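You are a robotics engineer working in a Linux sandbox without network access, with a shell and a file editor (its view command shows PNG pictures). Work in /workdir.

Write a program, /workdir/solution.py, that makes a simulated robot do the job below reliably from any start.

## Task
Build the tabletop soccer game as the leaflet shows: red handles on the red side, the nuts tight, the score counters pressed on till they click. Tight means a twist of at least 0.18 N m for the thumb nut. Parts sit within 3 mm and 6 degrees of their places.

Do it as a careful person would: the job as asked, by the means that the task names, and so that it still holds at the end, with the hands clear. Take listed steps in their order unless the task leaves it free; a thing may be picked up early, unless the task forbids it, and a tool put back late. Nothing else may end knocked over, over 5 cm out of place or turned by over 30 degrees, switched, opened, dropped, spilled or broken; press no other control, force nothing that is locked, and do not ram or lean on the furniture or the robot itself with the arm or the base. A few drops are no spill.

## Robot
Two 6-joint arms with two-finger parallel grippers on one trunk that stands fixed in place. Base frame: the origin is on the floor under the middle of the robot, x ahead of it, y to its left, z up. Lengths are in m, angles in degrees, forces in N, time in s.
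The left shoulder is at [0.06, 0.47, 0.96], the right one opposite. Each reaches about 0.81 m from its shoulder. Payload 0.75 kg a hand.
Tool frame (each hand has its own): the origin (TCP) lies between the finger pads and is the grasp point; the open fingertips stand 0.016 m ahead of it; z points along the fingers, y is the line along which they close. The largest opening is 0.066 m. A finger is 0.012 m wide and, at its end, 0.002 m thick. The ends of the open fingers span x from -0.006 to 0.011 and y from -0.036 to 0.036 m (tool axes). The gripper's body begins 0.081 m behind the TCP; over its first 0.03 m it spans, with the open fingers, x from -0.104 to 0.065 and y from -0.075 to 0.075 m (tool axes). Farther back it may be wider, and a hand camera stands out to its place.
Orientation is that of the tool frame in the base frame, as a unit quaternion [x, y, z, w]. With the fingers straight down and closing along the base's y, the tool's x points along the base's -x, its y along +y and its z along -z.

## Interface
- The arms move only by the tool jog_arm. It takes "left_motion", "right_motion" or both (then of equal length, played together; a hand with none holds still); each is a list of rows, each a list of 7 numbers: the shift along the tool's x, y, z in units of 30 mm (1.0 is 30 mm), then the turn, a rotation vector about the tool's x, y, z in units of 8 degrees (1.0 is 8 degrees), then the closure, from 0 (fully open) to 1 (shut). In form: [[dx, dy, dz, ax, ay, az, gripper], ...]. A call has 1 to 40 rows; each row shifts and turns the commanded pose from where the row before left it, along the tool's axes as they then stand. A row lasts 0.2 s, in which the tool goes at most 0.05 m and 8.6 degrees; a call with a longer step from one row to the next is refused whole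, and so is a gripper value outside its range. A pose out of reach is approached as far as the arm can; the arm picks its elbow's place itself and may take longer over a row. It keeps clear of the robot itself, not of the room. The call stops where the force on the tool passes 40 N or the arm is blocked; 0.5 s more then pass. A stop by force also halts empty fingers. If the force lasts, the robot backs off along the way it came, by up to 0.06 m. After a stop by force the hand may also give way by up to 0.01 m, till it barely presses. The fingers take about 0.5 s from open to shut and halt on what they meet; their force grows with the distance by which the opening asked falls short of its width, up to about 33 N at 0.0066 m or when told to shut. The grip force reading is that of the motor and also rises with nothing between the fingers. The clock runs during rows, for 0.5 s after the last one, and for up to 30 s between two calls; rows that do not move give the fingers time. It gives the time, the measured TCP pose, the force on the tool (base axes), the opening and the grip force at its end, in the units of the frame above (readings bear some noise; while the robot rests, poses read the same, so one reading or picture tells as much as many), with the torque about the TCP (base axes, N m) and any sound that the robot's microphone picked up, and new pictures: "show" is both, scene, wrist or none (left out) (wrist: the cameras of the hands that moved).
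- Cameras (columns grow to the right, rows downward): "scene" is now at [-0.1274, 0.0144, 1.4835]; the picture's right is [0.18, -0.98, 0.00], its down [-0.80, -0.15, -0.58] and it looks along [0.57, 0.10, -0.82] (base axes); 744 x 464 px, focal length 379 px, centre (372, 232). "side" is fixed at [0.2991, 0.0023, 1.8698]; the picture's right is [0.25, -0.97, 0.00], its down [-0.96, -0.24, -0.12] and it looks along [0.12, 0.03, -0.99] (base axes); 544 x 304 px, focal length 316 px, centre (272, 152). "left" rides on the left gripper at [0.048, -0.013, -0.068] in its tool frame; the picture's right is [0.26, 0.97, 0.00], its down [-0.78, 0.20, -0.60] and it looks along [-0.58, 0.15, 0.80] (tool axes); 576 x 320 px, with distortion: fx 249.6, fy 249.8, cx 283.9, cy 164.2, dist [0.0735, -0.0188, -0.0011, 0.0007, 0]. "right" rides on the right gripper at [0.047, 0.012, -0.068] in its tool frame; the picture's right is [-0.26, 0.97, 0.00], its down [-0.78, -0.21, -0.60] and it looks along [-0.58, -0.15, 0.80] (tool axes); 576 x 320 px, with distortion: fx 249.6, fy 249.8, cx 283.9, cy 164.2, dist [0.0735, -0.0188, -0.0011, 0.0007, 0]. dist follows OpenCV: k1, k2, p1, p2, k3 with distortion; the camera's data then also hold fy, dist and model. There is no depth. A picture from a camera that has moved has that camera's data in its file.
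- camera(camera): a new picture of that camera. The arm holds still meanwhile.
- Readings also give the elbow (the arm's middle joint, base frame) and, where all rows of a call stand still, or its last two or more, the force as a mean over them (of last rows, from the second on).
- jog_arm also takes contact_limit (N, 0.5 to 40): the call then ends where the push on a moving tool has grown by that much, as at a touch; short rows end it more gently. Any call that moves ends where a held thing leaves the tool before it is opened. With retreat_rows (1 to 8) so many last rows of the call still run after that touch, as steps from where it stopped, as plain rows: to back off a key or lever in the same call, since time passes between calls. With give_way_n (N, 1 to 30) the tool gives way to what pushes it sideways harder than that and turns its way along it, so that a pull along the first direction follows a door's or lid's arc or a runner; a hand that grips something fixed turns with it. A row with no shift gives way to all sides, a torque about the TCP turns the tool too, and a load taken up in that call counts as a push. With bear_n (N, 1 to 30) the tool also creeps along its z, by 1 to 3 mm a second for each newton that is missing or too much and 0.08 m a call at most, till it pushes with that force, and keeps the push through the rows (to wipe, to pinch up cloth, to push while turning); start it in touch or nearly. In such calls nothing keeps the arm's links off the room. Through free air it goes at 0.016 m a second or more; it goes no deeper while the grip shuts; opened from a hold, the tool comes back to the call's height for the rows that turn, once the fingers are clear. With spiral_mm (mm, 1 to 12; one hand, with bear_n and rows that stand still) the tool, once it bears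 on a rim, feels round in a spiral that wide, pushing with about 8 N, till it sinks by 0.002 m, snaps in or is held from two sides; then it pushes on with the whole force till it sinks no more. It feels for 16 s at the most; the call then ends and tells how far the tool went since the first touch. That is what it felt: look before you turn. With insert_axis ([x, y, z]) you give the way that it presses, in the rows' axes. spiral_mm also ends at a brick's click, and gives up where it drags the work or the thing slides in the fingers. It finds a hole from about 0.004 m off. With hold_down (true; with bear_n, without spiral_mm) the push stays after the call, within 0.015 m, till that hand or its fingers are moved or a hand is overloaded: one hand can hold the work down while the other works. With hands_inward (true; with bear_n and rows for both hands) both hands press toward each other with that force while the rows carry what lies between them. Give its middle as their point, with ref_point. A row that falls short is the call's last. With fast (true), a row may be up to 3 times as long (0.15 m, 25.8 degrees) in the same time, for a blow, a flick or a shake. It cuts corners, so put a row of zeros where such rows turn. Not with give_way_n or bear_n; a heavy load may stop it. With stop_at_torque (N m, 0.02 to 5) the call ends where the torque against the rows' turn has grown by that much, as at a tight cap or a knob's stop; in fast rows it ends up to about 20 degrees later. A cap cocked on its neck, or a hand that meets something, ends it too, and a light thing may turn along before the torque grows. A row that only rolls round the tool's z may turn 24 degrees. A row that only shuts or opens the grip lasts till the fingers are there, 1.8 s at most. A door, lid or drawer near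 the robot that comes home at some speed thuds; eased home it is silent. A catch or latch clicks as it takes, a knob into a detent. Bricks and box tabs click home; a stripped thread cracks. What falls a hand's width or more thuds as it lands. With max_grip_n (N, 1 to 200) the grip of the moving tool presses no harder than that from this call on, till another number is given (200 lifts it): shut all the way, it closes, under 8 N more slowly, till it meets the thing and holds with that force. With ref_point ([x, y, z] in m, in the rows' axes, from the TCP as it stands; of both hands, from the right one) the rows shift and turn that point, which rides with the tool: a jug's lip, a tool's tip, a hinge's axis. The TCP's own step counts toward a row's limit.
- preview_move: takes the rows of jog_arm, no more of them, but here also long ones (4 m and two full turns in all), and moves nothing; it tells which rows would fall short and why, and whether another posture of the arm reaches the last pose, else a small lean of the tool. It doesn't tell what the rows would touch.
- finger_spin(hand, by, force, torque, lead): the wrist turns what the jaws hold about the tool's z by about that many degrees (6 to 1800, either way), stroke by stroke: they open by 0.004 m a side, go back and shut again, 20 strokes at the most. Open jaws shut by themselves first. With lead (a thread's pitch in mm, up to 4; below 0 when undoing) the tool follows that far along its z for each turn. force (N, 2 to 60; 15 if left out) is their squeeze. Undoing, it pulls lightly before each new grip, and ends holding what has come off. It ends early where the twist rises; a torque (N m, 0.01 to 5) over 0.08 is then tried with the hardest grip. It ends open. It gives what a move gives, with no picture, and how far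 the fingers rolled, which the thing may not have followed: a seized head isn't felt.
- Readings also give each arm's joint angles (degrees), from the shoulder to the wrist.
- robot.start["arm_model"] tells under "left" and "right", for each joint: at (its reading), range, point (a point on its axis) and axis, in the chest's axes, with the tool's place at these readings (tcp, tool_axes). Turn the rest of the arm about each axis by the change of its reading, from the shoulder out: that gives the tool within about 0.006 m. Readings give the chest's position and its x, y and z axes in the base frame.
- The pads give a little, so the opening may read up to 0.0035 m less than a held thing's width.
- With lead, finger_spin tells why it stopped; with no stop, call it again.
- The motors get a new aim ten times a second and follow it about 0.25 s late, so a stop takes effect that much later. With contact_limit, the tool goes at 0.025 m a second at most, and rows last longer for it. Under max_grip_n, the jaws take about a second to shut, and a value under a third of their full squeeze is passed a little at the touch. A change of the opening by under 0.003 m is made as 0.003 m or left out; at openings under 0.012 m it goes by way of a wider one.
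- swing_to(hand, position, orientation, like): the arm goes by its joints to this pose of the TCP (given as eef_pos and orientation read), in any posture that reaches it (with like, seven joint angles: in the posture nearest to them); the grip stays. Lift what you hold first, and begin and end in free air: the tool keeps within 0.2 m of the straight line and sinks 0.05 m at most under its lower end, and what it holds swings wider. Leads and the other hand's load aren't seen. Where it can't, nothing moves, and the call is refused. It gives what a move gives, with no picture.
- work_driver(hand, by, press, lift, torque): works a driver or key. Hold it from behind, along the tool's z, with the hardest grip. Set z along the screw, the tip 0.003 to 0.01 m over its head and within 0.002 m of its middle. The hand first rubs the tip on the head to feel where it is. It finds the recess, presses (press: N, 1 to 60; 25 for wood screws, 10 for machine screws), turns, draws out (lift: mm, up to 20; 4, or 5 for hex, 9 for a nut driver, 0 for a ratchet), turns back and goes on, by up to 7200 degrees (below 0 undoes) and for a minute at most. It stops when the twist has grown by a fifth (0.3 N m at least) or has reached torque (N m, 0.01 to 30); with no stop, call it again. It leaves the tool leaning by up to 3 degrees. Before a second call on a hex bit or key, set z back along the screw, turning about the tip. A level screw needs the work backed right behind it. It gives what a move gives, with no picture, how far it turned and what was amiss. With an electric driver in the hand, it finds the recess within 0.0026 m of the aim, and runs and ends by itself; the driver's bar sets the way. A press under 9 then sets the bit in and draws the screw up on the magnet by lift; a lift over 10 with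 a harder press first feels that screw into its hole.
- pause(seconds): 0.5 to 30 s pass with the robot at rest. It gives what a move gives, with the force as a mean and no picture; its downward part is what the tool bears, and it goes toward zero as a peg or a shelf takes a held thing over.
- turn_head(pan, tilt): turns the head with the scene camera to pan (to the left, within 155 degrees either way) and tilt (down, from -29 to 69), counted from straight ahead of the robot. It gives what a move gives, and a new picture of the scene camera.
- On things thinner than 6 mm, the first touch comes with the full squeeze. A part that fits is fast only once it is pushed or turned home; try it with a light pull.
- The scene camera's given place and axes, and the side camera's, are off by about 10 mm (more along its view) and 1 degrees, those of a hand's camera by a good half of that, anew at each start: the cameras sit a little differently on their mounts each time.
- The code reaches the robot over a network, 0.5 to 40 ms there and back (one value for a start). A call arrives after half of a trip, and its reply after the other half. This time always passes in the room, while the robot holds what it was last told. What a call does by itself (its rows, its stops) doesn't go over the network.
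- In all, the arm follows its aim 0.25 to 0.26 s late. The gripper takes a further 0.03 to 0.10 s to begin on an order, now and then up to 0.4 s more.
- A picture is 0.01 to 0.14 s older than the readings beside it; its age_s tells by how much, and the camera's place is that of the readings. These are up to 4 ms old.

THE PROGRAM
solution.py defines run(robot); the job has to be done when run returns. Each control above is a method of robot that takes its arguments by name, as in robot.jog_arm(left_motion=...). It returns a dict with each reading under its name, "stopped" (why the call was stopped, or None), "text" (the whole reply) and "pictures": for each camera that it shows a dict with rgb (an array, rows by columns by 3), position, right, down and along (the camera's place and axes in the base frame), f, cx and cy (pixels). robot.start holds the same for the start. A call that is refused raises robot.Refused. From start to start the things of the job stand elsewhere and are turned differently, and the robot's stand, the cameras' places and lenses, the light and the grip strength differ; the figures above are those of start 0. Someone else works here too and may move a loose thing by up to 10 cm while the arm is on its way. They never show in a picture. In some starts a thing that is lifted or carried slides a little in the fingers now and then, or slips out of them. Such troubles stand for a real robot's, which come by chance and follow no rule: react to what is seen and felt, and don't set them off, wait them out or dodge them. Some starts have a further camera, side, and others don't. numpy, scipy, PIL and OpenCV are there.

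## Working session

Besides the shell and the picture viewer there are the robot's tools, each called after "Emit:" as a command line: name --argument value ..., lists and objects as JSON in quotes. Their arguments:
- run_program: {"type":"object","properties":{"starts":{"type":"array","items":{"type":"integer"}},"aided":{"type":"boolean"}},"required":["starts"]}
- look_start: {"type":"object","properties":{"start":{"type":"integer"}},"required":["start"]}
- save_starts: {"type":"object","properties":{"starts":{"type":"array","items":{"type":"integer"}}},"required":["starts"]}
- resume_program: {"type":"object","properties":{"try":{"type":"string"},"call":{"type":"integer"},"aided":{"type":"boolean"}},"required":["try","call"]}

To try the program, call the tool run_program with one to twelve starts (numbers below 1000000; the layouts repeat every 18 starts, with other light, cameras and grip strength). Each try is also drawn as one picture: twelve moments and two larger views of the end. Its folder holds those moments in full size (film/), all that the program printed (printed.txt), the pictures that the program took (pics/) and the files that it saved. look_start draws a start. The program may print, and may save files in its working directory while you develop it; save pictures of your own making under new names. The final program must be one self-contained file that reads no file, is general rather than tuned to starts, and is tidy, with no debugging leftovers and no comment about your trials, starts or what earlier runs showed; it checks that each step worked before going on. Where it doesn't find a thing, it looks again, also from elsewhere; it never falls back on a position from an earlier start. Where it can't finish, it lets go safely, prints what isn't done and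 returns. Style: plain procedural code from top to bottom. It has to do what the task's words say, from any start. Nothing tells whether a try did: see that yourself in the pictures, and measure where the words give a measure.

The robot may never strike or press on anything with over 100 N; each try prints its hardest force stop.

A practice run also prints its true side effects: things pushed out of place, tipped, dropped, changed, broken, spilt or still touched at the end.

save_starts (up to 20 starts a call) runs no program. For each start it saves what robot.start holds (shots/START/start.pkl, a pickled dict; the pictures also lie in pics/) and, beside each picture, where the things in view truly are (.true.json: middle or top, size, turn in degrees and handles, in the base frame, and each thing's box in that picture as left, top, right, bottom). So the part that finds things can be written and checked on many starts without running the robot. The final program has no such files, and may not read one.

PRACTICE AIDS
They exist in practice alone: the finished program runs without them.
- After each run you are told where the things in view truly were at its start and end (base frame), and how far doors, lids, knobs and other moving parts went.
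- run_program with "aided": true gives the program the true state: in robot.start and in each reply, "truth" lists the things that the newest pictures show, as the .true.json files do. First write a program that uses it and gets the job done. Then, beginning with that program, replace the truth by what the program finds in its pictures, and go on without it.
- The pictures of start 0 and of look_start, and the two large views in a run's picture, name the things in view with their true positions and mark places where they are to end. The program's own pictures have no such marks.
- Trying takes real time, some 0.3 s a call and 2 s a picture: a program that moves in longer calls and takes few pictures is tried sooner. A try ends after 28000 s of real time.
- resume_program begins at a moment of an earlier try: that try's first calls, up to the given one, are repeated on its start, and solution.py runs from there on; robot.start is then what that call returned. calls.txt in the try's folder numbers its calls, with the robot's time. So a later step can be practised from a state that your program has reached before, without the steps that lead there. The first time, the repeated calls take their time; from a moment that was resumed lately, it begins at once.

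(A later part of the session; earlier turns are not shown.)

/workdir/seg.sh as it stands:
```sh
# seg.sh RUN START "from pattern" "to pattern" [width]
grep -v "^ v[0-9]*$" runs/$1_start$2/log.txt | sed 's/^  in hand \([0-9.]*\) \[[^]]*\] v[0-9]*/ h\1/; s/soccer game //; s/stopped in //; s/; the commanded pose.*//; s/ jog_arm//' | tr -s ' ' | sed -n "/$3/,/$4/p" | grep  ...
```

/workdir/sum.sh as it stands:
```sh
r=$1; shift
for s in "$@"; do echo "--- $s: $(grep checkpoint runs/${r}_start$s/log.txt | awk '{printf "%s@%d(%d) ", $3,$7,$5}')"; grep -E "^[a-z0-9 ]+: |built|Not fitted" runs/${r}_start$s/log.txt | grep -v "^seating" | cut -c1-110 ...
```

Emit:
run_program --starts '[36,47,39,50,45,49,53,37,38,40,51,52]' --aided true

```text
start 36: the program ran to its end; ended at 4000 s after 2385 calls; force stops 0; side effects: none; picture: runs/042_start36/film.png
truly, at the start (base frame, m): soccer game box middle [0.532, 0.03, 0.784], turned 1.0 degrees; red keeper rod middle [0.502, 0.374, 0.787], turned -88.0 degrees; blue striker rod middle [0.499, 0.48, 0.787], turned -88.0 degrees; red striker rod middle [0.503, 0.318, 0.787], turned -88.0 degrees; blue keeper rod middle [0.501, 0.425, 0.787], turned -88.0 degrees; red goal middle [0.631, -0.212, 0.783], turned 84.0 degrees; top rail middle [0.532, -0.301, 0.762], turned 1.0 degrees; blue goal middle [0.525, -0.227, 0.783], turned -89.0 degrees; top rail middle [0.533, -0.355, 0.762], turned 1.0 degrees; red score counter middle [0.359, -0.136, 0.753], turned -179.0 degrees; thumb nut middle [0.704, -0.211, 0.751], turned -79.0 degrees; thumb nut middle [0.605, -0.149, 0.755], turned -89.0 degrees; blue score counter middle [0.411, -0.125, 0.756], turned 127.0 degrees; thumb nut middle [0.545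, -0.15, 0.755], turned -89.0 degrees; thumb nut middle [0.478, -0.13, 0.755], turned 53.0 degrees; soccer parts board middle [0.532, -0.253, 0.748], turned -89.0 degrees
truly, at the end (base frame, m): soccer game box middle [0.432, 0.072, 0.784], turned 79.0 degrees; red keeper rod middle [0.433, -0.026, 0.785], turned 78.0 degrees; blue striker rod middle [0.405, 0.046, 0.785], turned -101.0 degrees; red striker rod middle [0.457, 0.097, 0.785], turned 79.0 degrees; blue keeper rod middle [0.431, 0.171, 0.785], turned -101.0 degrees; red goal middle [0.404, -0.069, 0.785], turned 79.0 degrees; top rail middle [0.353, 0.089, 0.814], turned 79.0 degrees; blue goal middle [0.461, 0.213, 0.785], turned -101.0 degrees; top rail middle [0.511, 0.056, 0.814], turned 78.0 degrees; red score counter middle [0.404, -0.069, 0.828], turned -102.0 degrees; thumb nut middle [0.536, 0.179, 0.827], turned 96.0 degrees; thumb nut middle [0.377, 0.21, 0.827], turned -72.0 degrees; blue score counter middle [0.461, 0.213, 0.828], turned -103.0 degrees; thumb nut middle [0.487, -0.066, 0.827], turned -88.0 degrees; thumb nut middle [0.328, -0.035, 0.827], turned 78.0 degrees; rod rack middle [0.505, 0.399, 0.772], turned -88.0 degrees

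start 47: the program ran to its end; ended at 3336 s after 2014 calls; force stops 0; side effects: none; picture: runs/042_start47/film.png
truly, at the start (base frame, m): soccer game box middle [0.469, 0.032, 0.784], turned -176.0 degrees; red keeper rod middle [0.512, 0.32, 0.787], turned -91.0 degrees; blue striker rod middle [0.513, 0.427, 0.787], turned -91.0 degrees; red striker rod middle [0.511, 0.265, 0.787], turned -91.0 degrees; blue keeper rod middle [0.512, 0.371, 0.787], turned -91.0 degrees; red goal middle [0.592, -0.268, 0.783], turned -89.0 degrees; top rail middle [0.595, -0.338, 0.76], turned 177.0 degrees; blue goal middle [0.478, -0.27, 0.783], turned -89.0 degrees; top rail middle [0.437, -0.419, 0.76], turned -9.0 degrees; red score counter middle [0.376, -0.167, 0.756], turned 109.0 degrees; thumb nut middle [0.618, -0.191, 0.755], turned -89.0 degrees; thumb nut middle [0.311, -0.188, 0.752], turned 81.0 degrees; blue score counter middle [0.363, -0.257, 0.756], turned -35.0 degrees; thumb nut middle [0.498, -0.193, 0.755], turned -89.0 degrees; thumb nut middle [0.56, -0.212, 0.755], turned 161.0 degrees; soccer parts board middle [0.485, -0.296, 0.748], turned -89.0 degrees
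truly, at the end (base frame, m): soccer game box middle [0.37, 0.026, 0.784], turned -90.0 degrees; red keeper rod middle [0.351, 0.119, 0.785], turned -90.0 degrees; blue striker rod middle [0.39, 0.06, 0.785], turned 90.0 degrees; red striker rod middle [0.351, -0.004, 0.785], turned -90.0 degrees; blue keeper rod middle [0.391, -0.067, 0.785], turned 90.0 degrees; red goal middle [0.37, 0.17, 0.785], turned -90.0 degrees; top rail middle [0.289, 0.027, 0.814], turned -90.0 degrees; blue goal middle [0.371, -0.118, 0.785], turned 90.0 degrees; top rail middle [0.452, 0.027, 0.814], turned 90.0 degrees; red score counter middle [0.37, 0.17, 0.828], turned -90.0 degrees; thumb nut middle [0.289, 0.151, 0.827], turned -51.0 degrees; thumb nut middle [0.451, 0.151, 0.827], turned -131.0 degrees; blue score counter middle [0.371, -0.118, 0.828], turned -90.0 degrees; thumb nut middle [0.289, -0.099, 0.827], turned 145.0 degrees; thumb nut middle [0.451, -0.099, 0.827], turned -81.0 degrees; rod rack middle [0.515, 0.346, 0.772], turned -91.0 degrees

start 39: the program ran to its end; ended at 3474 s after 2055 calls; force stops 0; side effects: none; picture: runs/042_start39/film.png
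truly, at the start (base frame, m): soccer game box middle [0.485, 0.032, 0.784], turned -4.0 degrees; red keeper rod middle [0.511, 0.349, 0.787], turned -83.0 degrees; blue striker rod middle [0.498, 0.454, 0.787], turned -83.0 degrees; red striker rod middle [0.517, 0.294, 0.787], turned -83.0 degrees; blue keeper rod middle [0.504, 0.4, 0.787], turned -83.0 degrees; red goal middle [0.593, -0.274, 0.783], turned -90.0 degrees; top rail middle [0.485, -0.348, 0.762], turned 0.0 degrees; blue goal middle [0.438, -0.259, 0.783], turned -99.0 degrees; top rail middle [0.52, -0.414, 0.762], turned -170.0 degrees; red score counter middle [0.363, -0.18, 0.756], turned 113.0 degrees; thumb nut middle [0.575, -0.178, 0.755], turned -173.0 degrees; thumb nut middle [0.659, -0.322, 0.751], turned -105.0 degrees; blue score counter middle [0.34, -0.254, 0.756], turned 135.0 degrees; thumb nut middle [0.495, -0.162, 0.752], turned 18.0 degrees; thumb nut middle [0.428, -0.176, 0.755], turned -114.0 degrees; soccer parts board middle [0.485, -0.3, 0.748], turned -90.0 degrees
truly, at the end (base frame, m): soccer game box middle [0.377, 0.037, 0.784], turned 89.0 degrees; red keeper rod middle [0.396, -0.057, 0.785], turned 89.0 degrees; blue striker rod middle [0.357, 0.006, 0.785], turned -91.0 degrees; red striker rod middle [0.397, 0.067, 0.785], turned 89.0 degrees; blue keeper rod middle [0.356, 0.134, 0.785], turned -91.0 degrees; red goal middle [0.376, -0.106, 0.785], turned 89.0 degrees; top rail middle [0.457, 0.037, 0.814], turned 89.0 degrees; blue goal middle [0.379, 0.181, 0.785], turned -91.0 degrees; top rail middle [0.296, 0.039, 0.814], turned -91.0 degrees; red score counter middle [0.376, -0.106, 0.828], turned -91.0 degrees; thumb nut middle [0.456, -0.089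, 0.827], turned -99.0 degrees; thumb nut middle [0.297, 0.163, 0.827], turned -99.0 degrees; blue score counter middle [0.379, 0.181, 0.828], turned -91.0 degrees; thumb nut middle [0.459, 0.161, 0.827], turned -90.0 degrees; thumb nut middle [0.294, -0.087, 0.827], turned -122.0 degrees; rod rack middle [0.511, 0.374, 0.772], turned -83.0 degrees

start 50: the program ran to its end; ended at 3045 s after 1894 calls; force stops 0; side effects: none; picture: runs/042_start50/film.png
truly, at the start (base frame, m): soccer game box middle [0.445, 0.08, 0.784], turned -90.0 degrees; red keeper rod middle [0.413, 0.375, 0.787], turned -99.0 degrees; blue striker rod middle [0.43, 0.48, 0.787], turned -99.0 degrees; red striker rod middle [0.404, 0.32, 0.787], turned -99.0 degrees; blue keeper rod middle [0.421, 0.426, 0.787], turned -99.0 degrees; red goal middle [0.533, -0.221, 0.783], turned -18.0 degrees; top rail middle [0.435, -0.298, 0.762], turned 0.0 degrees; blue goal middle [0.429, -0.226, 0.783], turned 99.0 degrees; top rail middle [0.435, -0.352, 0.762], turned 0.0 degrees; red score counter middle [0.351, -0.126, 0.756], turned 101.0 degrees; thumb nut middle [0.57, -0.147, 0.755], turned -90.0 degrees; thumb nut middle [0.51, -0.147, 0.755], turned -90.0 degrees; blue score counter middle [0.291, -0.231, 0.756], turned -7.0 degrees; thumb nut middle [0.61, -0.303, 0.749], turned -121.0 degrees; thumb nut middle [0.335, -0.195, 0.755], turned -98.0 degrees; soccer parts board middle [0.435, -0.25, 0.748], turned -90.0 degrees
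truly, at the end (base frame, m): soccer game box middle [0.363, 0.076, 0.784], turned -99.0 degrees; red keeper rod middle [0.357, 0.171, 0.785], turned -99.0 degrees; blue striker rod middle [0.387, 0.106, 0.785], turned 81.0 degrees; red striker rod middle [0.337, 0.046, 0.785], turned -99.0 degrees; blue keeper rod middle [0.368, -0.023, 0.785], turned 81.0 degrees; red goal middle [0.385, 0.218, 0.785], turned -98.0 degrees; top rail middle [0.283, 0.089, 0.814], turned 81.0 degrees; blue goal middle [0.34, -0.066, 0.785], turned 81.0 degrees; top rail middle [0.442, 0.064, 0.814], turned 81.0 degrees; red score counter middle [0.385, 0.218, 0.828], turned 81.0 degrees; thumb nut middle [0.302, 0.212, 0.827], turned 125.0 degrees; thumb nut middle [0.423, -0.06, 0.827], turned -67.0 degrees; blue score counter middle [0.34, -0.066, 0.828], turned 81.0 degrees; thumb nut middle [0.462, 0.187, 0.827], turned -114.0 degrees; thumb nut middle [0.263, -0.035, 0.827], turned 18.0 degrees; rod rack middle [0.42, 0.4, 0.772], turned -99.0 degrees

start 45: the program ran to its end; ended at 3851 s after 2350 calls; force stops 0; side effects: none; picture: runs/042_start45/film.png
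truly, at the start (base frame, m): soccer game box middle [0.515, 0.13, 0.784], turned -96.0 degrees; red keeper rod middle [0.559, 0.434, 0.787], turned -81.0 degrees; blue striker rod middle [0.543, 0.539, 0.787], turned -81.0 degrees; red striker rod middle [0.567, 0.379, 0.787], turned -81.0 degrees; blue keeper rod middle [0.551, 0.485, 0.787], turned -81.0 degrees; red goal middle [0.66, -0.176, 0.783], turned 83.0 degrees; top rail middle [0.535, -0.248, 0.762], turned 0.0 degrees; blue goal middle [0.529, -0.174, 0.783], turned -90.0 degrees; top rail middle [0.553, -0.338, 0.757], turned 15.0 degrees; red score counter middle [0.364, -0.113, 0.754], turned 169.0 degrees; thumb nut middle [0.658, -0.076, 0.755], turned 40.0 degrees; thumb nut middle [0.61, -0.097, 0.755], turned -90.0 degrees; blue score counter middle [0.432, -0.146, 0.756], turned 43.0 degrees; thumb nut middle [0.55, -0.097, 0.755], turned -90.0 degrees; thumb nut middle [0.494, -0.086, 0.755], turned 5.0 degrees; soccer parts board middle [0.535, -0.2, 0.748], turned -90.0 degrees
truly, at the end (base frame, m): soccer game box middle [0.415, 0.132, 0.784], turned -93.0 degrees; red keeper rod middle [0.4, 0.229, 0.785], turned -93.0 degrees; blue striker rod middle [0.437, 0.16, 0.785], turned 87.0 degrees; red striker rod middle [0.394, 0.103, 0.785], turned -93.0 degrees; blue keeper rod middle [0.43, 0.033, 0.785], turned 87.0 degrees; red goal middle [0.422, 0.276, 0.785], turned -93.0 degrees; top rail middle [0.335, 0.136, 0.814], turned 87.0 degrees; blue goal middle [0.408, -0.012, 0.785], turned 87.0 degrees; top rail middle [0.495, 0.127, 0.814], turned 87.0 degrees; red score counter middle [0.422, 0.276, 0.828], turned -93.0 degrees; thumb nut middle [0.503, 0.252, 0.827], turned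 84.0 degrees; thumb nut middle [0.341, 0.261, 0.827], turned -92.0 degrees; blue score counter middle [0.408, -0.012, 0.828], turned -93.0 degrees; thumb nut middle [0.489, 0.002, 0.827], turned -76.0 degrees; thumb nut middle [0.327, 0.011, 0.827], turned -4.0 degrees; rod rack middle [0.558, 0.46, 0.772], turned -81.0 degrees

start 49: the program ran to its end; ended at 4364 s after 2473 calls; force stops 0; side effects: none; picture: runs/042_start49/film.png
truly, at the start (base frame, m): soccer game box middle [0.533, 0.122, 0.784], turned -145.0 degrees; red keeper rod middle [0.498, 0.4, 0.787], turned -90.0 degrees; blue striker rod middle [0.498, 0.507, 0.787], turned -90.0 degrees; red striker rod middle [0.498, 0.345, 0.787], turned -90.0 degrees; blue keeper rod middle [0.498, 0.452, 0.787], turned -90.0 degrees; red goal middle [0.645, -0.207, 0.783], turned 35.0 degrees; top rail middle [0.472, -0.292, 0.762], turned -1.0 degrees; blue goal middle [0.529, -0.224, 0.783], turned -90.0 degrees; top rail middle [0.556, -0.357, 0.762], turned 4.0 degrees; red score counter middle [0.366, -0.145, 0.755], turned 163.0 degrees; thumb nut middle [0.693, -0.113, 0.752], turned 27.0 degrees; thumb nut middle [0.536, -0.155, 0.755], turned -14.0 degrees; blue score counter middle [0.415, -0.222, 0.762], turned -90.0 degrees; thumb nut middle [0.434, -0.185, 0.755], turned 7.0 degrees; thumb nut middle [0.641, -0.311, 0.755], turned 92.0 degrees; soccer parts board middle [0.535, -0.25, 0.748], turned -90.0 degrees
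truly, at the end (base frame, m): soccer game box middle [0.413, 0.067, 0.784], turned -93.0 degrees; red keeper rod middle [0.4, 0.165, 0.785], turned -93.0 degrees; blue striker rod middle [0.435, 0.098, 0.785], turned 87.0 degrees; red striker rod middle [0.393, 0.036, 0.785], turned -93.0 degrees; blue keeper rod middle [0.432, -0.032, 0.785], turned 86.0 degrees; red goal middle [0.422, 0.21, 0.785], turned -93.0 degrees; top rail middle [0.332, 0.071, 0.814], turned 87.0 degrees; blue goal middle [0.405, -0.077, 0.785], turned 87.0 degrees; top rail middle [0.494, 0.063, 0.814], turned -94.0 degrees; red score counter middle [0.384, -0.116, 0.754], turned 98.0 degrees; thumb nut middle [0.501, 0.187, 0.827], turned -66.0 degrees; thumb nut middle [0.486, -0.063, 0.827], turned -32.0 degrees; blue score counter middle [0.405, -0.077, 0.828], turned 87.0 degrees; thumb nut middle [0.325, -0.053, 0.827], turned -25.0 degrees; thumb nut middle [0.34, 0.196, 0.827], turned 147.0 degrees; rod rack middle [0.501, 0.426, 0.772], turned -90.0 degrees

start 53: the program ran to its end; ended at 3572 s after 2131 calls; force stops 0; side effects: none; picture: runs/042_start53/film.png
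truly, at the start (base frame, m): soccer game box middle [0.557, 0.076, 0.784], turned -91.0 degrees; red keeper rod middle [0.525, 0.378, 0.787], turned -98.0 degrees; blue striker rod middle [0.54, 0.484, 0.787], turned -98.0 degrees; red striker rod middle [0.517, 0.324, 0.787], turned -98.0 degrees; blue keeper rod middle [0.532, 0.429, 0.787], turned -98.0 degrees; red goal middle [0.614, -0.217, 0.783], turned -6.0 degrees; top rail middle [0.539, -0.298, 0.762], turned 2.0 degrees; blue goal middle [0.531, -0.224, 0.783], turned -88.0 degrees; top rail middle [0.585, -0.366, 0.762], turned 6.0 degrees; red score counter middle [0.417, -0.119, 0.754], turned 114.0 degrees; thumb nut middle [0.681, -0.25, 0.755], turned -132.0 degrees; thumb nut middle [0.678, -0.108, 0.752], turned 97.0 degrees; blue score counter middle [0.377, -0.258, 0.756], turned -177.0 degrees; thumb nut middle [0.697, -0.165, 0.755], turned -18.0 degrees; thumb nut middle [0.586, -0.141, 0.755], turned -4.0 degrees; rod rack middle [0.532, 0.403, 0.772], turned -98.0 degrees
truly, at the end (base frame, m): soccer game box middle [0.4, 0.063, 0.784], turned -94.0 degrees; red keeper rod middle [0.387, 0.157, 0.785], turned -94.0 degrees; blue striker rod middle [0.423, 0.096, 0.785], turned 86.0 degrees; red striker rod middle [0.377, 0.035, 0.785], turned -94.0 degrees; blue keeper rod middle [0.414, -0.031, 0.785], turned 86.0 degrees; red goal middle [0.411, 0.206, 0.785], turned -94.0 degrees; top rail middle [0.32, 0.07, 0.814], turned 86.0 degrees; blue goal middle [0.391, -0.08, 0.785], turned 86.0 degrees; top rail middle [0.482, 0.059, 0.814], turned 86.0 degrees; red score counter middle [0.411, 0.206, 0.828], turned -94.0 degrees; thumb nut middle [0.328, 0.194, 0.827], turned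 10.0 degrees; thumb nut middle [0.49, 0.182, 0.827], turned -37.0 degrees; blue score counter middle [0.391, -0.08, 0.828], turned -94.0 degrees; thumb nut middle [0.472, -0.067, 0.827], turned -17.0 degrees; thumb nut middle [0.311, -0.056, 0.827], turned 14.0 degrees; rod rack middle [0.532, 0.403, 0.772], turned -98.0 degrees

start 37: the program ran to its end; ended at 3499 s after 2105 calls; force stops 1, the hardest at 40 N; side effects: none; picture: runs/042_start37/film.png
truly, at the start (base frame, m): soccer game box middle [0.482, 0.033, 0.784], turned -90.0 degrees; red keeper rod middle [0.457, 0.32, 0.787], turned -86.0 degrees; blue striker rod middle [0.406, 0.467, 0.775], turned 96.0 degrees; red striker rod middle [0.46, 0.265, 0.787], turned -86.0 degrees; blue keeper rod middle [0.453, 0.371, 0.787], turned -86.0 degrees; red goal middle [0.606, -0.265, 0.783], turned 170.0 degrees; top rail middle [0.465, -0.353, 0.762], turned 177.0 degrees; blue goal middle [0.468, -0.272, 0.783], turned 22.0 degrees; top rail middle [0.485, -0.402, 0.762], turned 0.0 degrees; red score counter middle [0.333, -0.161, 0.753], turned 90.0 degrees; thumb nut middle [0.383, -0.281, 0.755], turned 178.0 degrees; thumb nut middle [0.56, -0.197, 0.755], turned -90.0 degrees; blue score counter middle [0.311, -0.283, 0.754], turned -157.0 degrees; thumb nut middle [0.39, -0.198, 0.755], turned -8.0 degrees; thumb nut middle [0.652, -0.117, 0.747], turned 164.0 degrees; soccer parts board middle [0.485, -0.3, 0.748], turned -90.0 degrees
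truly, at the end (base frame, m): soccer game box middle [0.375, 0.016, 0.784], turned -90.0 degrees; red keeper rod middle [0.354, 0.112, 0.785], turned -90.0 degrees; blue striker rod middle [0.395, 0.049, 0.785], turned 90.0 degrees; red striker rod middle [0.355, -0.018, 0.785], turned -90.0 degrees; blue keeper rod middle [0.396, -0.081, 0.785], turned 90.0 degrees; red goal middle [0.374, 0.16, 0.785], turned -90.0 degrees; top rail middle [0.455, 0.016, 0.814], turned -90.0 degrees; blue goal middle [0.376, -0.128, 0.785], turned 90.0 degrees; top rail middle [0.294, 0.016, 0.814], turned 91.0 degrees; red score counter middle [0.374, 0.16, 0.828], turned -89.0 degrees; thumb nut middle [0.457, -0.109, 0.827], turned -11.0 degrees; thumb nut middle [0.293, 0.14, 0.827], turned -40.0 degrees; blue score counter middle [0.376, -0.128, 0.828], turned -90.0 degrees; thumb nut middle [0.295, -0.11, 0.827], turned -94.0 degrees; thumb nut middle [0.455, 0.141, 0.827], turned 128.0 degrees; rod rack middle [0.458, 0.347, 0.772], turned -86.0 degrees

start 38: the program ran to its end; ended at 3284 s after 2034 calls; force stops 0; side effects: none; picture: runs/042_start38/film.png
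truly, at the start (base frame, m): soccer game box middle [0.459, 0.1, 0.784], turned -169.0 degrees; red keeper rod middle [0.507, 0.398, 0.787], turned -78.0 degrees; blue striker rod middle [0.398, 0.567, 0.748], turned 86.0 degrees; red striker rod middle [0.518, 0.344, 0.787], turned -78.0 degrees; blue keeper rod middle [0.496, 0.449, 0.787], turned -78.0 degrees; red goal middle [0.646, -0.217, 0.783], turned -179.0 degrees; top rail middle [0.625, -0.295, 0.757], turned 173.0 degrees; blue goal middle [0.557, -0.154, 0.783], turned 176.0 degrees; top rail middle [0.496, -0.38, 0.757], turned 12.0 degrees; red score counter middle [0.406, -0.156, 0.756], turned 83.0 degrees; thumb nut middle [0.641, -0.123, 0.755], turned -101.0 degrees; thumb nut middle [0.372, -0.216, 0.755], turned -134.0 degrees; blue score counter middle [0.386, -0.262, 0.756], turned -45.0 degrees; thumb nut middle [0.366, -0.31, 0.755], turned -101.0 degrees; thumb nut middle [0.328, -0.112, 0.751], turned 6.0 degrees
truly, at the end (base frame, m): soccer game box middle [0.412, 0.077, 0.784], turned -107.0 degrees; red keeper rod middle [0.423, 0.175, 0.785], turned -107.0 degrees; blue striker rod middle [0.442, 0.102, 0.785], turned 73.0 degrees; red striker rod middle [0.385, 0.052, 0.785], turned -107.0 degrees; blue keeper rod middle [0.403, -0.022, 0.785], turned 73.0 degrees; red goal middle [0.455, 0.214, 0.785], turned -107.0 degrees; top rail middle [0.335, 0.102, 0.814], turned -107.0 degrees; blue goal middle [0.37, -0.061, 0.785], turned 73.0 degrees; top rail middle [0.489, 0.054, 0.814], turned -107.0 degrees; red score counter middle [0.455, 0.214, 0.828], turned -107.0 degrees; thumb nut middle [0.527, 0.172, 0.827], turned -68.0 degrees; thumb nut middle [0.298, -0.019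, 0.827], turned 162.0 degrees; blue score counter middle [0.37, -0.061, 0.828], turned -108.0 degrees; thumb nut middle [0.453, -0.067, 0.827], turned 50.0 degrees; thumb nut middle [0.372, 0.22, 0.827], turned 93.0 degrees; rod rack middle [0.505, 0.424, 0.772], turned -78.0 degrees

start 40: the program ran to its end; ended at 3328 s after 2057 calls; force stops 0; side effects: none; picture: runs/042_start40/film.png
truly, at the start (base frame, m): soccer game box middle [0.525, 0.04, 0.784], turned -86.0 degrees; red keeper rod middle [0.469, 0.348, 0.787], turned -81.0 degrees; blue striker rod middle [0.453, 0.454, 0.787], turned -81.0 degrees; red striker rod middle [0.478, 0.294, 0.787], turned -81.0 degrees; blue keeper rod middle [0.461, 0.399, 0.787], turned -81.0 degrees; red goal middle [0.622, -0.265, 0.783], turned -59.0 degrees; top rail middle [0.48, -0.343, 0.762], turned 0.0 degrees; blue goal middle [0.491, -0.291, 0.783], turned -78.0 degrees; top rail middle [0.479, -0.397, 0.762], turned 0.0 degrees; red score counter middle [0.362, -0.169, 0.756], turned 27.0 degrees; thumb nut middle [0.613, -0.176, 0.755], turned 83.0 degrees; thumb nut middle [0.55, -0.174, 0.755], turned 85.0 degrees; blue score counter middle [0.361, -0.266, 0.762], turned -90.0 degrees; thumb nut middle [0.496, -0.192, 0.755], turned -90.0 degrees; thumb nut middle [0.436, -0.191, 0.755], turned -90.0 degrees; soccer parts board middle [0.48, -0.295, 0.748], turned -90.0 degrees
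truly, at the end (base frame, m): soccer game box middle [0.371, 0.019, 0.784], turned -91.0 degrees; red keeper rod middle [0.353, 0.116, 0.785], turned -91.0 degrees; blue striker rod middle [0.392, 0.048, 0.785], turned 89.0 degrees; red striker rod middle [0.35, -0.015, 0.785], turned -91.0 degrees; blue keeper rod middle [0.39, -0.079, 0.785], turned 89.0 degrees; red goal middle [0.373, 0.162, 0.785], turned -91.0 degrees; top rail middle [0.451, 0.017, 0.814], turned 89.0 degrees; blue goal middle [0.369, -0.125, 0.785], turned 89.0 degrees; top rail middle [0.291, 0.02, 0.814], turned 89.0 degrees; red score counter middle [0.482, -0.011, 0.748], turned 151.0 degrees; thumb nut middle [0.454, 0.143, 0.827], turned 55.0 degrees; thumb nut middle [0.292, 0.145, 0.827], turned 134.0 degrees; blue score counter middle [0.369, -0.125, 0.828], turned 89.0 degrees; thumb nut middle [0.288, -0.105, 0.827], turned -99.0 degrees; thumb nut middle [0.45, -0.107, 0.827], turned 17.0 degrees; rod rack middle [0.468, 0.375, 0.772], turned -81.0 degrees

start 51: the program ran to its end; ended at 3230 s after 2005 calls; force stops 0; side effects: none; picture: runs/042_start51/film.png
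truly, at the start (base frame, m): soccer game box middle [0.487, -0.002, 0.784], turned -168.0 degrees; red keeper rod middle [0.469, 0.339, 0.787], turned -99.0 degrees; blue striker rod middle [0.486, 0.444, 0.787], turned -99.0 degrees; red striker rod middle [0.415, 0.252, 0.753], turned 85.0 degrees; blue keeper rod middle [0.477, 0.39, 0.787], turned -99.0 degrees; red goal middle [0.621, -0.299, 0.783], turned -82.0 degrees; top rail middle [0.485, -0.348, 0.762], turned 0.0 degrees; blue goal middle [0.485, -0.266, 0.783], turned 43.0 degrees; top rail middle [0.485, -0.402, 0.762], turned 0.0 degrees; red score counter middle [0.317, -0.238, 0.755], turned -160.0 degrees; thumb nut middle [0.641, -0.203, 0.755], turned 36.0 degrees; thumb nut middle [0.56, -0.197, 0.755], turned -90.0 degrees; blue score counter middle [0.374, -0.307, 0.756], turned 101.0 degrees; thumb nut middle [0.384, -0.176, 0.755], turned -166.0 degrees; thumb nut middle [0.404, -0.23, 0.755], turned 3.0 degrees; soccer parts board middle [0.485, -0.3, 0.748], turned -90.0 degrees
truly, at the end (base frame, m): soccer game box middle [0.377, 0.016, 0.784], turned -92.0 degrees; red keeper rod middle [0.36, 0.113, 0.785], turned -92.0 degrees; blue striker rod middle [0.399, 0.045, 0.785], turned 88.0 degrees; red striker rod middle [0.356, -0.017, 0.785], turned -92.0 degrees; blue keeper rod middle [0.394, -0.082, 0.785], turned 88.0 degrees; red goal middle [0.383, 0.159, 0.785], turned -92.0 degrees; top rail middle [0.298, 0.02, 0.814], turned 88.0 degrees; blue goal middle [0.372, -0.128, 0.785], turned 88.0 degrees; top rail middle [0.458, 0.014, 0.814], turned 88.0 degrees; red score counter middle [0.383, 0.159, 0.828], turned -92.0 degrees; thumb nut middle [0.463, 0.138, 0.827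], turned -34.0 degrees; thumb nut middle [0.301, 0.144, 0.827], turned -145.0 degrees; blue score counter middle [0.372, -0.128, 0.828], turned -92.0 degrees; thumb nut middle [0.454, -0.112, 0.827], turned -1.0 degrees; thumb nut middle [0.292, -0.106, 0.827], turned -57.0 degrees; rod rack middle [0.476, 0.364, 0.772], turned -99.0 degrees

start 52: the program ran to its end; ended at 3265 s after 2039 calls; force stops 0; side effects: none; picture: runs/042_start52/film.png
truly, at the start (base frame, m): soccer game box middle [0.417, 0.078, 0.784], turned 173.0 degrees; red keeper rod middle [0.463, 0.406, 0.787], turned -89.0 degrees; blue striker rod middle [0.46, 0.512, 0.787], turned -89.0 degrees; red striker rod middle [0.464, 0.35, 0.787], turned -89.0 degrees; blue keeper rod middle [0.462, 0.457, 0.787], turned -89.0 degrees; red goal middle [0.54, -0.222, 0.783], turned -80.0 degrees; top rail middle [0.481, -0.31, 0.762], turned -162.0 degrees; blue goal middle [0.428, -0.243, 0.783], turned -80.0 degrees; top rail middle [0.537, -0.356, 0.762], turned 12.0 degrees; red score counter middle [0.367, -0.172, 0.756], turned -38.0 degrees; thumb nut middle [0.35, -0.279, 0.755], turned 102.0 degrees; thumb nut middle [0.538, -0.133, 0.755], turned 131.0 degrees; blue score counter middle [0.289, -0.246, 0.756], turned -164.0 degrees; thumb nut middle [0.446, -0.175, 0.755], turned -20.0 degrees; thumb nut middle [0.272, -0.323, 0.751], turned -122.0 degrees; soccer parts board middle [0.438, -0.268, 0.748], turned -80.0 degrees
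truly, at the end (base frame, m): soccer game box middle [0.359, 0.052, 0.784], turned -99.0 degrees; red keeper rod middle [0.354, 0.151, 0.785], turned -99.0 degrees; blue striker rod middle [0.384, 0.079, 0.785], turned 82.0 degrees; red striker rod middle [0.336, 0.026, 0.785], turned -99.0 degrees; blue keeper rod middle [0.363, -0.047, 0.785], turned 81.0 degrees; red goal middle [0.381, 0.195, 0.785], turned -99.0 degrees; top rail middle [0.44, 0.04, 0.814], turned -99.0 degrees; blue goal middle [0.338, -0.09, 0.785], turned 81.0 degrees; top rail middle [0.28, 0.064, 0.814], turned 81.0 degrees; red score counter middle [0.381, 0.195, 0.828], turned 82.0 degrees; thumb nut middle [0.421, -0.083, 0.827], turned 122.0 degrees; thumb nut middle [0.298, 0.188, 0.827], turned 171.0 degrees; blue score counter middle [0.338, -0.09, 0.828], turned 82.0 degrees; thumb nut middle [0.261, -0.059, 0.827], turned 17.0 degrees; thumb nut middle [0.458, 0.164, 0.827], turned 132.0 degrees; rod rack middle [0.466, 0.431, 0.772], turned -89.0 degrees
```

```bash
cd /workdir; sh sum.sh 042 36 47 39 50 45 49 53 37 38 40 51 52
```

```text
--- 36: cal@138(40) stock@356(90) box@708(261) red_goal@796(313) blue_goal@962(405) blue_keeper_rod@1040(442) red_keeper_rod@1153(490) red_striker_rod@1243(531) blue_striker_rod@1314(565) rail_2@1395(606) rail_1@1465(644) nut_2@1896(985) nut_1@2483(1419) nut_3@2926(1763) nut_4@3471(2143) red_counter@3635(2223) blue_counter@3856(2334) red_keeper_rod@3949(2368) blue_keeper_rod@3965(2372) red_striker_rod@3974(2375) blue_striker_rod@3983(2378) 
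      1 The game is built.
--- 47: cal@138(39) stock@261(65) box@544(210) blue_goal@636(260) red_goal@772(335) red_keeper_rod@841(368) blue_keeper_rod@927(405) blue_striker_rod@1013(440) red_striker_rod@1098(483) rail_2@1193(529) rail_1@1285(574) nut_2@1708(894) nut_4@2067(1182) nut_3@2429(1472) nut_1@2867(1806) red_counter@3049(1885) blue_counter@3265(1992) red_keeper_rod@3280(1996) blue_keeper_rod@3294(2000) red_striker_rod@3311(2004) blue_striker_rod@3318(2007) 
      1 box: the arm was stopped: stopped in row 1 (right hand): the held thing left the tool; the commanded pose is n
      1 The game is built.
--- 39: cal@137(41) stock@459(128) box@563(189) red_goal@649(240) blue_goal@806(319) blue_keeper_rod@889(355) red_keeper_rod@984(396) red_striker_rod@1074(436) blue_striker_rod@1153(472) rail_2@1234(513) rail_1@1316(557) nut_1@1696(866) nut_2@2054(1160) nut_3@2471(1483) nut_4@2898(1804) blue_counter@3064(1882) red_counter@3303(1992) red_keeper_rod@3372(2017) blue_keeper_rod@3379(2020) red_striker_rod@3385(2023) blue_striker_rod@3458(2048) 
      1 The game is built.
--- 50: cal@140(40) stock@238(60) box@343(119) blue_goal@426(168) red_goal@565(247) red_keeper_rod@643(285) blue_keeper_rod@732(324) red_striker_rod@813(362) blue_striker_rod@897(398) rail_2@975(439) rail_1@1050(478) nut_1@1432(778) nut_3@1793(1072) nut_2@2201(1385) nut_4@2604(1691) red_counter@2757(1771) blue_counter@2962(1871) red_keeper_rod@2980(1876) blue_keeper_rod@2998(1880) red_striker_rod@3006(1883) blue_striker_rod@3025(1887) 
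      1 The game is built.
--- 45: cal@138(42) stock@282(74) box@383(131) blue_goal@468(180) red_goal@611(261) red_keeper_rod@683(293) blue_keeper_rod@774(332) blue_striker_rod@866(372) red_striker_rod@938(405) rail_2@1021(445) rail_1@1188(523) nut_1@1555(825) nut_2@2177(1307) nut_4@2614(1646) nut_3@3046(1980) blue_counter@3271(2089) red_counter@3805(2331) red_keeper_rod@3814(2334) blue_keeper_rod@3821(2337) red_striker_rod@3828(2340) blue_striker_rod@3834(2343) 
      3 red counter: the fingers don't get down beside it
      1 The game is built.
--- 49: cal@137(41) stock@296(75) box@409(135) blue_goal@498(186) red_goal@642(268) red_keeper_rod@711(300) blue_keeper_rod@803(340) blue_striker_rod@896(381) red_striker_rod@971(419) rail_2@1059(460) rail_1@1211(532) nut_2@1589(835) nut_1@2172(1282) nut_4@2650(1627) nut_3@3247(2013) blue_counter@3363(2071) 
      1 nut 4: it isn't where it was
      1 nut 3: no grasp reaches it
      5 red counter: the fingers don't get down beside it
      1 red counter: the fingers haven't closed on it
      4 red counter: the fingers don't get down beside it
      1 red counter: the fingers haven't closed on it
      1 red counter: it isn't to be seen
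      1 Not fitted: red counter
--- 53: cal@139(41) stock@353(92) box@540(185) blue_goal@636(237) red_goal@791(318) red_keeper_rod@874(358) blue_keeper_rod@967(398) blue_striker_rod@1054(438) red_striker_rod@1137(477) rail_2@1219(516) rail_1@1310(561) nut_2@1680(855) nut_4@2197(1232) nut_1@2630(1560) nut_3@3133(1926) blue_counter@3298(2005) red_counter@3524(2112) red_keeper_rod@3532(2115) blue_keeper_rod@3539(2118) red_striker_rod@3547(2121) blue_striker_rod@3554(2124) 
      1 The game is built.
--- 37: cal@138(40) stock@272(69) box@448(157) blue_goal@536(206) red_goal@844(347) red_keeper_rod@921(383) blue_keeper_rod@1009(424) red_striker_rod@1098(464) blue_striker_rod@1180(501) rail_1@1354(579) rail_2@1506(651) nut_2@1838(931) nut_1@2190(1223) nut_4@2575(1535) nut_3@2999(1860) blue_counter@3240(1981) red_counter@3434(2084) red_keeper_rod@3443(2087) blue_keeper_rod@3458(2091) red_striker_rod@3467(2094) blue_striker_rod@3483(2098) 
      2 red goal: no grasp reaches it
      1 red goal: the arm was stopped: stopped in row 6 (right hand): the force on the tool passed its limit at 40 N (
      1 rail 1: the arm was stopped: stopped in row 16 (right hand): the held thing left the tool; the commanded pose 
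      1 blue counter: the arm was stopped: stopped in row 15 (right hand): the held thing left the tool; the commanded
      1 The game is built.
--- 38: cal@129(39) stock@273(77) box@389(137) blue_goal@490(189) red_goal@624(265) red_keeper_rod@708(305) blue_keeper_rod@798(345) red_striker_rod@874(381) blue_striker_rod@952(417) rail_2@1046(460) rail_1@1200(532) nut_2@1615(858) nut_1@1992(1158) nut_3@2465(1521) nut_4@2892(1847) blue_counter@3067(1929) red_counter@3230(2015) red_keeper_rod@3238(2018) blue_keeper_rod@3247(2021) red_striker_rod@3258(2024) blue_striker_rod@3266(2027) 
      1 The game is built.
--- 40: cal@132(39) stock@255(71) box@439(161) blue_goal@523(209) red_goal@661(285) red_keeper_rod@736(322) blue_keeper_rod@823(360) blue_striker_rod@920(400) red_striker_rod@1002(438) rail_1@1141(499) rail_2@1242(553) nut_2@1603(843) nut_1@1945(1128) nut_3@2382(1471) nut_4@2840(1821) blue_counter@2931(1866) 
      1 rail 1: the fingers haven't closed on it
      1 nut 4: the fingers don't get down beside it
     12 red counter: no grasp reaches it
      1 Not fitted: red counter
--- 51: cal@132(39) stock@246(68) box@431(156) blue_goal@517(206) red_goal@653(282) red_keeper_rod@730(318) blue_keeper_rod@816(354) blue_striker_rod@901(394) red_striker_rod@975(429) rail_2@1061(472) rail_1@1165(520) nut_2@1538(831) nut_1@1901(1129) nut_4@2310(1455) nut_3@2739(1781) blue_counter@2894(1858) red_counter@3106(1964) red_keeper_rod@3116(1967) blue_keeper_rod@3131(1971) red_striker_rod@3198(1994) blue_striker_rod@3213(1998) 
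      1 nut 4: the arm was stopped: a row fell short
      1 The game is built.
--- 52: cal@142(41) stock@261(70) box@442(171) blue_goal@587(266) red_goal@729(346) red_keeper_rod@814(386) blue_keeper_rod@909(425) red_striker_rod@984(460) blue_striker_rod@1060(495) rail_1@1147(539) rail_2@1221(575) nut_3@1625(892) nut_2@1991(1197) nut_4@2398(1518) nut_1@2794(1828) blue_counter@2970(1912) red_counter@3194(2018) red_keeper_rod@3204(2021) blue_keeper_rod@3221(2025) red_striker_rod@3231(2028) blue_striker_rod@3248(2032) 
      1 box: the arm was stopped: stopped in row 1 (left hand): the held thing left the tool; the commanded pose is no
      1 nut 3: it isn't where it was
      1 The game is built.
```

```bash
cd /workdir && grep -n "red counter\|red score" runs/042_start40/log.txt | cut -c1-170 | head -50; sh seg.sh 042 40 "checkpoint stock" "checkpoint box" 170 | grep -v "TRUE.*\(box\)" | head -50
```

```text
42:    seen red counter 1.21 (360.1 -168.3 756.4 yaw 175.3 tilt 95.1) [ 0.  1. -1.]
43:look red counter 1.21 (360.1 -168.3 756.4 yaw 175.3 tilt 95.1)
51:drag to (383.0 20.0 740.0 yaw -90.0 tilt 0.0) 31 reach 0.544 ['red counter']
52:look red counter 1.3 (361.5 -168.0 756.4 yaw -147.4 tilt 95.1)
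54:aside red counter right 1.2 6 0 w60 (365.5 -228.3 756.1 yaw -115.3 tilt 90.0)
61:   TRUE 102 red score counter [ 0.35 -0.21  0.76] 22.0 90 moved 45
678:look red counter 1.25 (365.7 -226.5 755.5 yaw 138.0 tilt 90.8)
680:seating red counter: across 386.1 above -79.5
681:plan red counter right 10.0 0.0 9 10 w60 (391.9 -251.3 755.2 yaw -29.9 tilt 90.0) False
688:   TRUE 1889 red score counter [ 0.36 -0.25  0.76] -174.0 90 moved 39
689:look red counter 1.27 (391.8 -251.1 755.2 yaw -166.5 tilt 90.6)
694:seating red counter: across 429.5 above -79.2
695:plan red counter right 6.2 0.0 31 60 w60 (465.8 43.1 820.0 yaw 179.0 tilt 0.0) False
702:   TRUE 1926 red score counter [ 0.48 -0.01  0.75] 151.0 90 moved 199
703:look red counter 0.7 (465.8 43.1 820.0 yaw 179.0 tilt 0.0)
706:    seen red counter 1.13 (481.3 -8.2 748.5 yaw 144.1 tilt 96.1) [ 29. -55. -87.]
707:look red counter 1.13 (481.3 -8.2 748.5 yaw 144.1 tilt 96.1)
709:    seen red counter 1.16 (480.2 -6.5 747.0 yaw 104.6 tilt 94.9) [-1.  1. -1.]
710:look red counter 1.16 (480.2 -6.5 747.0 yaw 104.6 tilt 94.9)
712:seating red counter: across 209.0 above -88.4
713:plan red counter left inf inf 95 0 w60 (385.1 161.7 814.0 yaw 89.1 tilt 0.0) True
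715:red counter: no grasp reaches it
716:look red counter 1.14 (480.9 -7.3 745.4 yaw 80.8 tilt 91.2)
719:seating red counter: across 209.4 above -88.2
720:plan red counter left inf inf 91 0 w60 (386.0 161.4 814.0 yaw 89.0 tilt 0.0) True
722:red counter: no grasp reaches it
723:look red counter 1.27 (481.5 -7.2 744.9 yaw -119.1 tilt 90.1)
728:seating red counter: across 208.9 above -89.6
729:plan red counter left inf inf 90 0 w60 (386.8 161.4 814.0 yaw 89.1 tilt 0.0) True
731:red counter: no grasp reaches it
732:look red counter 1.23 (481.2 -6.1 746.4 yaw -105.0 tilt 89.9)
735:seating red counter: across 209.3 above -87.5
736:plan red counter left inf inf 90 0 w60 (386.3 162.9 814.0 yaw 89.0 tilt 0.0) True
738:red counter: no grasp reaches it
739:look red counter 1.11 (480.9 -6.5 746.1 yaw -144.2 tilt 90.7)
742:seating red counter: across 209.4 above -87.3
743:plan red counter left inf inf 91 0 w60 (385.6 162.3 814.0 yaw 89.1 tilt 0.0) True
745:red counter: no grasp reaches it
746:look red counter 1.24 (481.0 -6.1 746.3 yaw -140.7 tilt 90.5)
749:seating red counter: across 209.0 above -88.4
750:plan red counter left inf inf 90 0 w60 (386.3 162.8 814.0 yaw 88.9 tilt 0.0) True
752:red counter: no grasp reaches it
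753:look red counter 1.19 (481.2 -6.7 746.2 yaw -171.1 tilt 91.7)
756:seating red counter: across 209.1 above -88.2
757:plan red counter left inf inf 92 0 w60 (386.3 162.3 814.0 yaw 89.0 tilt 0.0) True
759:red counter: no grasp reaches it
760:look red counter 1.28 (481.6 -5.6 746.8 yaw -160.9 tilt 90.7)
763:seating red counter: across 209.1 above -87.4
764:plan red counter left inf inf 91 0 w60 (386.3 163.1 814.0 yaw 89.1 tilt 0.0) True
766:red counter: no grasp reaches it
== checkpoint stock call 71 clock 255.4 cpu 73
look box 1.63 (538.6 40.2 740.3 yaw -86.4 tilt 0.0)
drag to (383.0 20.0 740.0 yaw -90.0 tilt 0.0) 31 reach 0.544 ['red counter']
look red counter 1.3 (361.5 -168.0 756.4 yaw -147.4 tilt 95.1)
aside red counter right 1.2 6 0 w60 (365.5 -228.3 756.1 yaw -115.3 tilt 90.0)
 hover 1.22 [-2. -0.9 -0.8 1.2 0. -0.1]
 down [-0. -0.8 0.5 -0.1 0.1 0.3] [-2.9, -0.8, -1.3]
 shut 0.0593 [1.4, 1.2, -1.0]
 h1.06 feel 1.0/2 0.6/2 0.0/2 0.6/6 2.0/11 drift [-0. 0.1]
 set down 3.4
 TRUE 102 red score counter [ 0.35 -0.21 0.76] 22.0 90 moved 45
look box 1.64 (538.3 40.1 740.0 yaw -86.5 tilt 0.0)
drag to (383.0 20.0 740.0 yaw -90.0 tilt 0.0) 31 reach 0.544 []
 stud left 1.78 [ 0.11 0.07 -0.61]
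 stud right 1.58 [ 0.61 -0.13 0.19]
 seen box 1.65 (385.3 17.7 740.4 yaw -90.8 tilt 0.1) [ 2. -2. 0.]
look box 1.65 (385.3 17.7 740.4 yaw -90.8 tilt 0.1)
== checkpoint box call 161 clock 439.4 cpu 97
```

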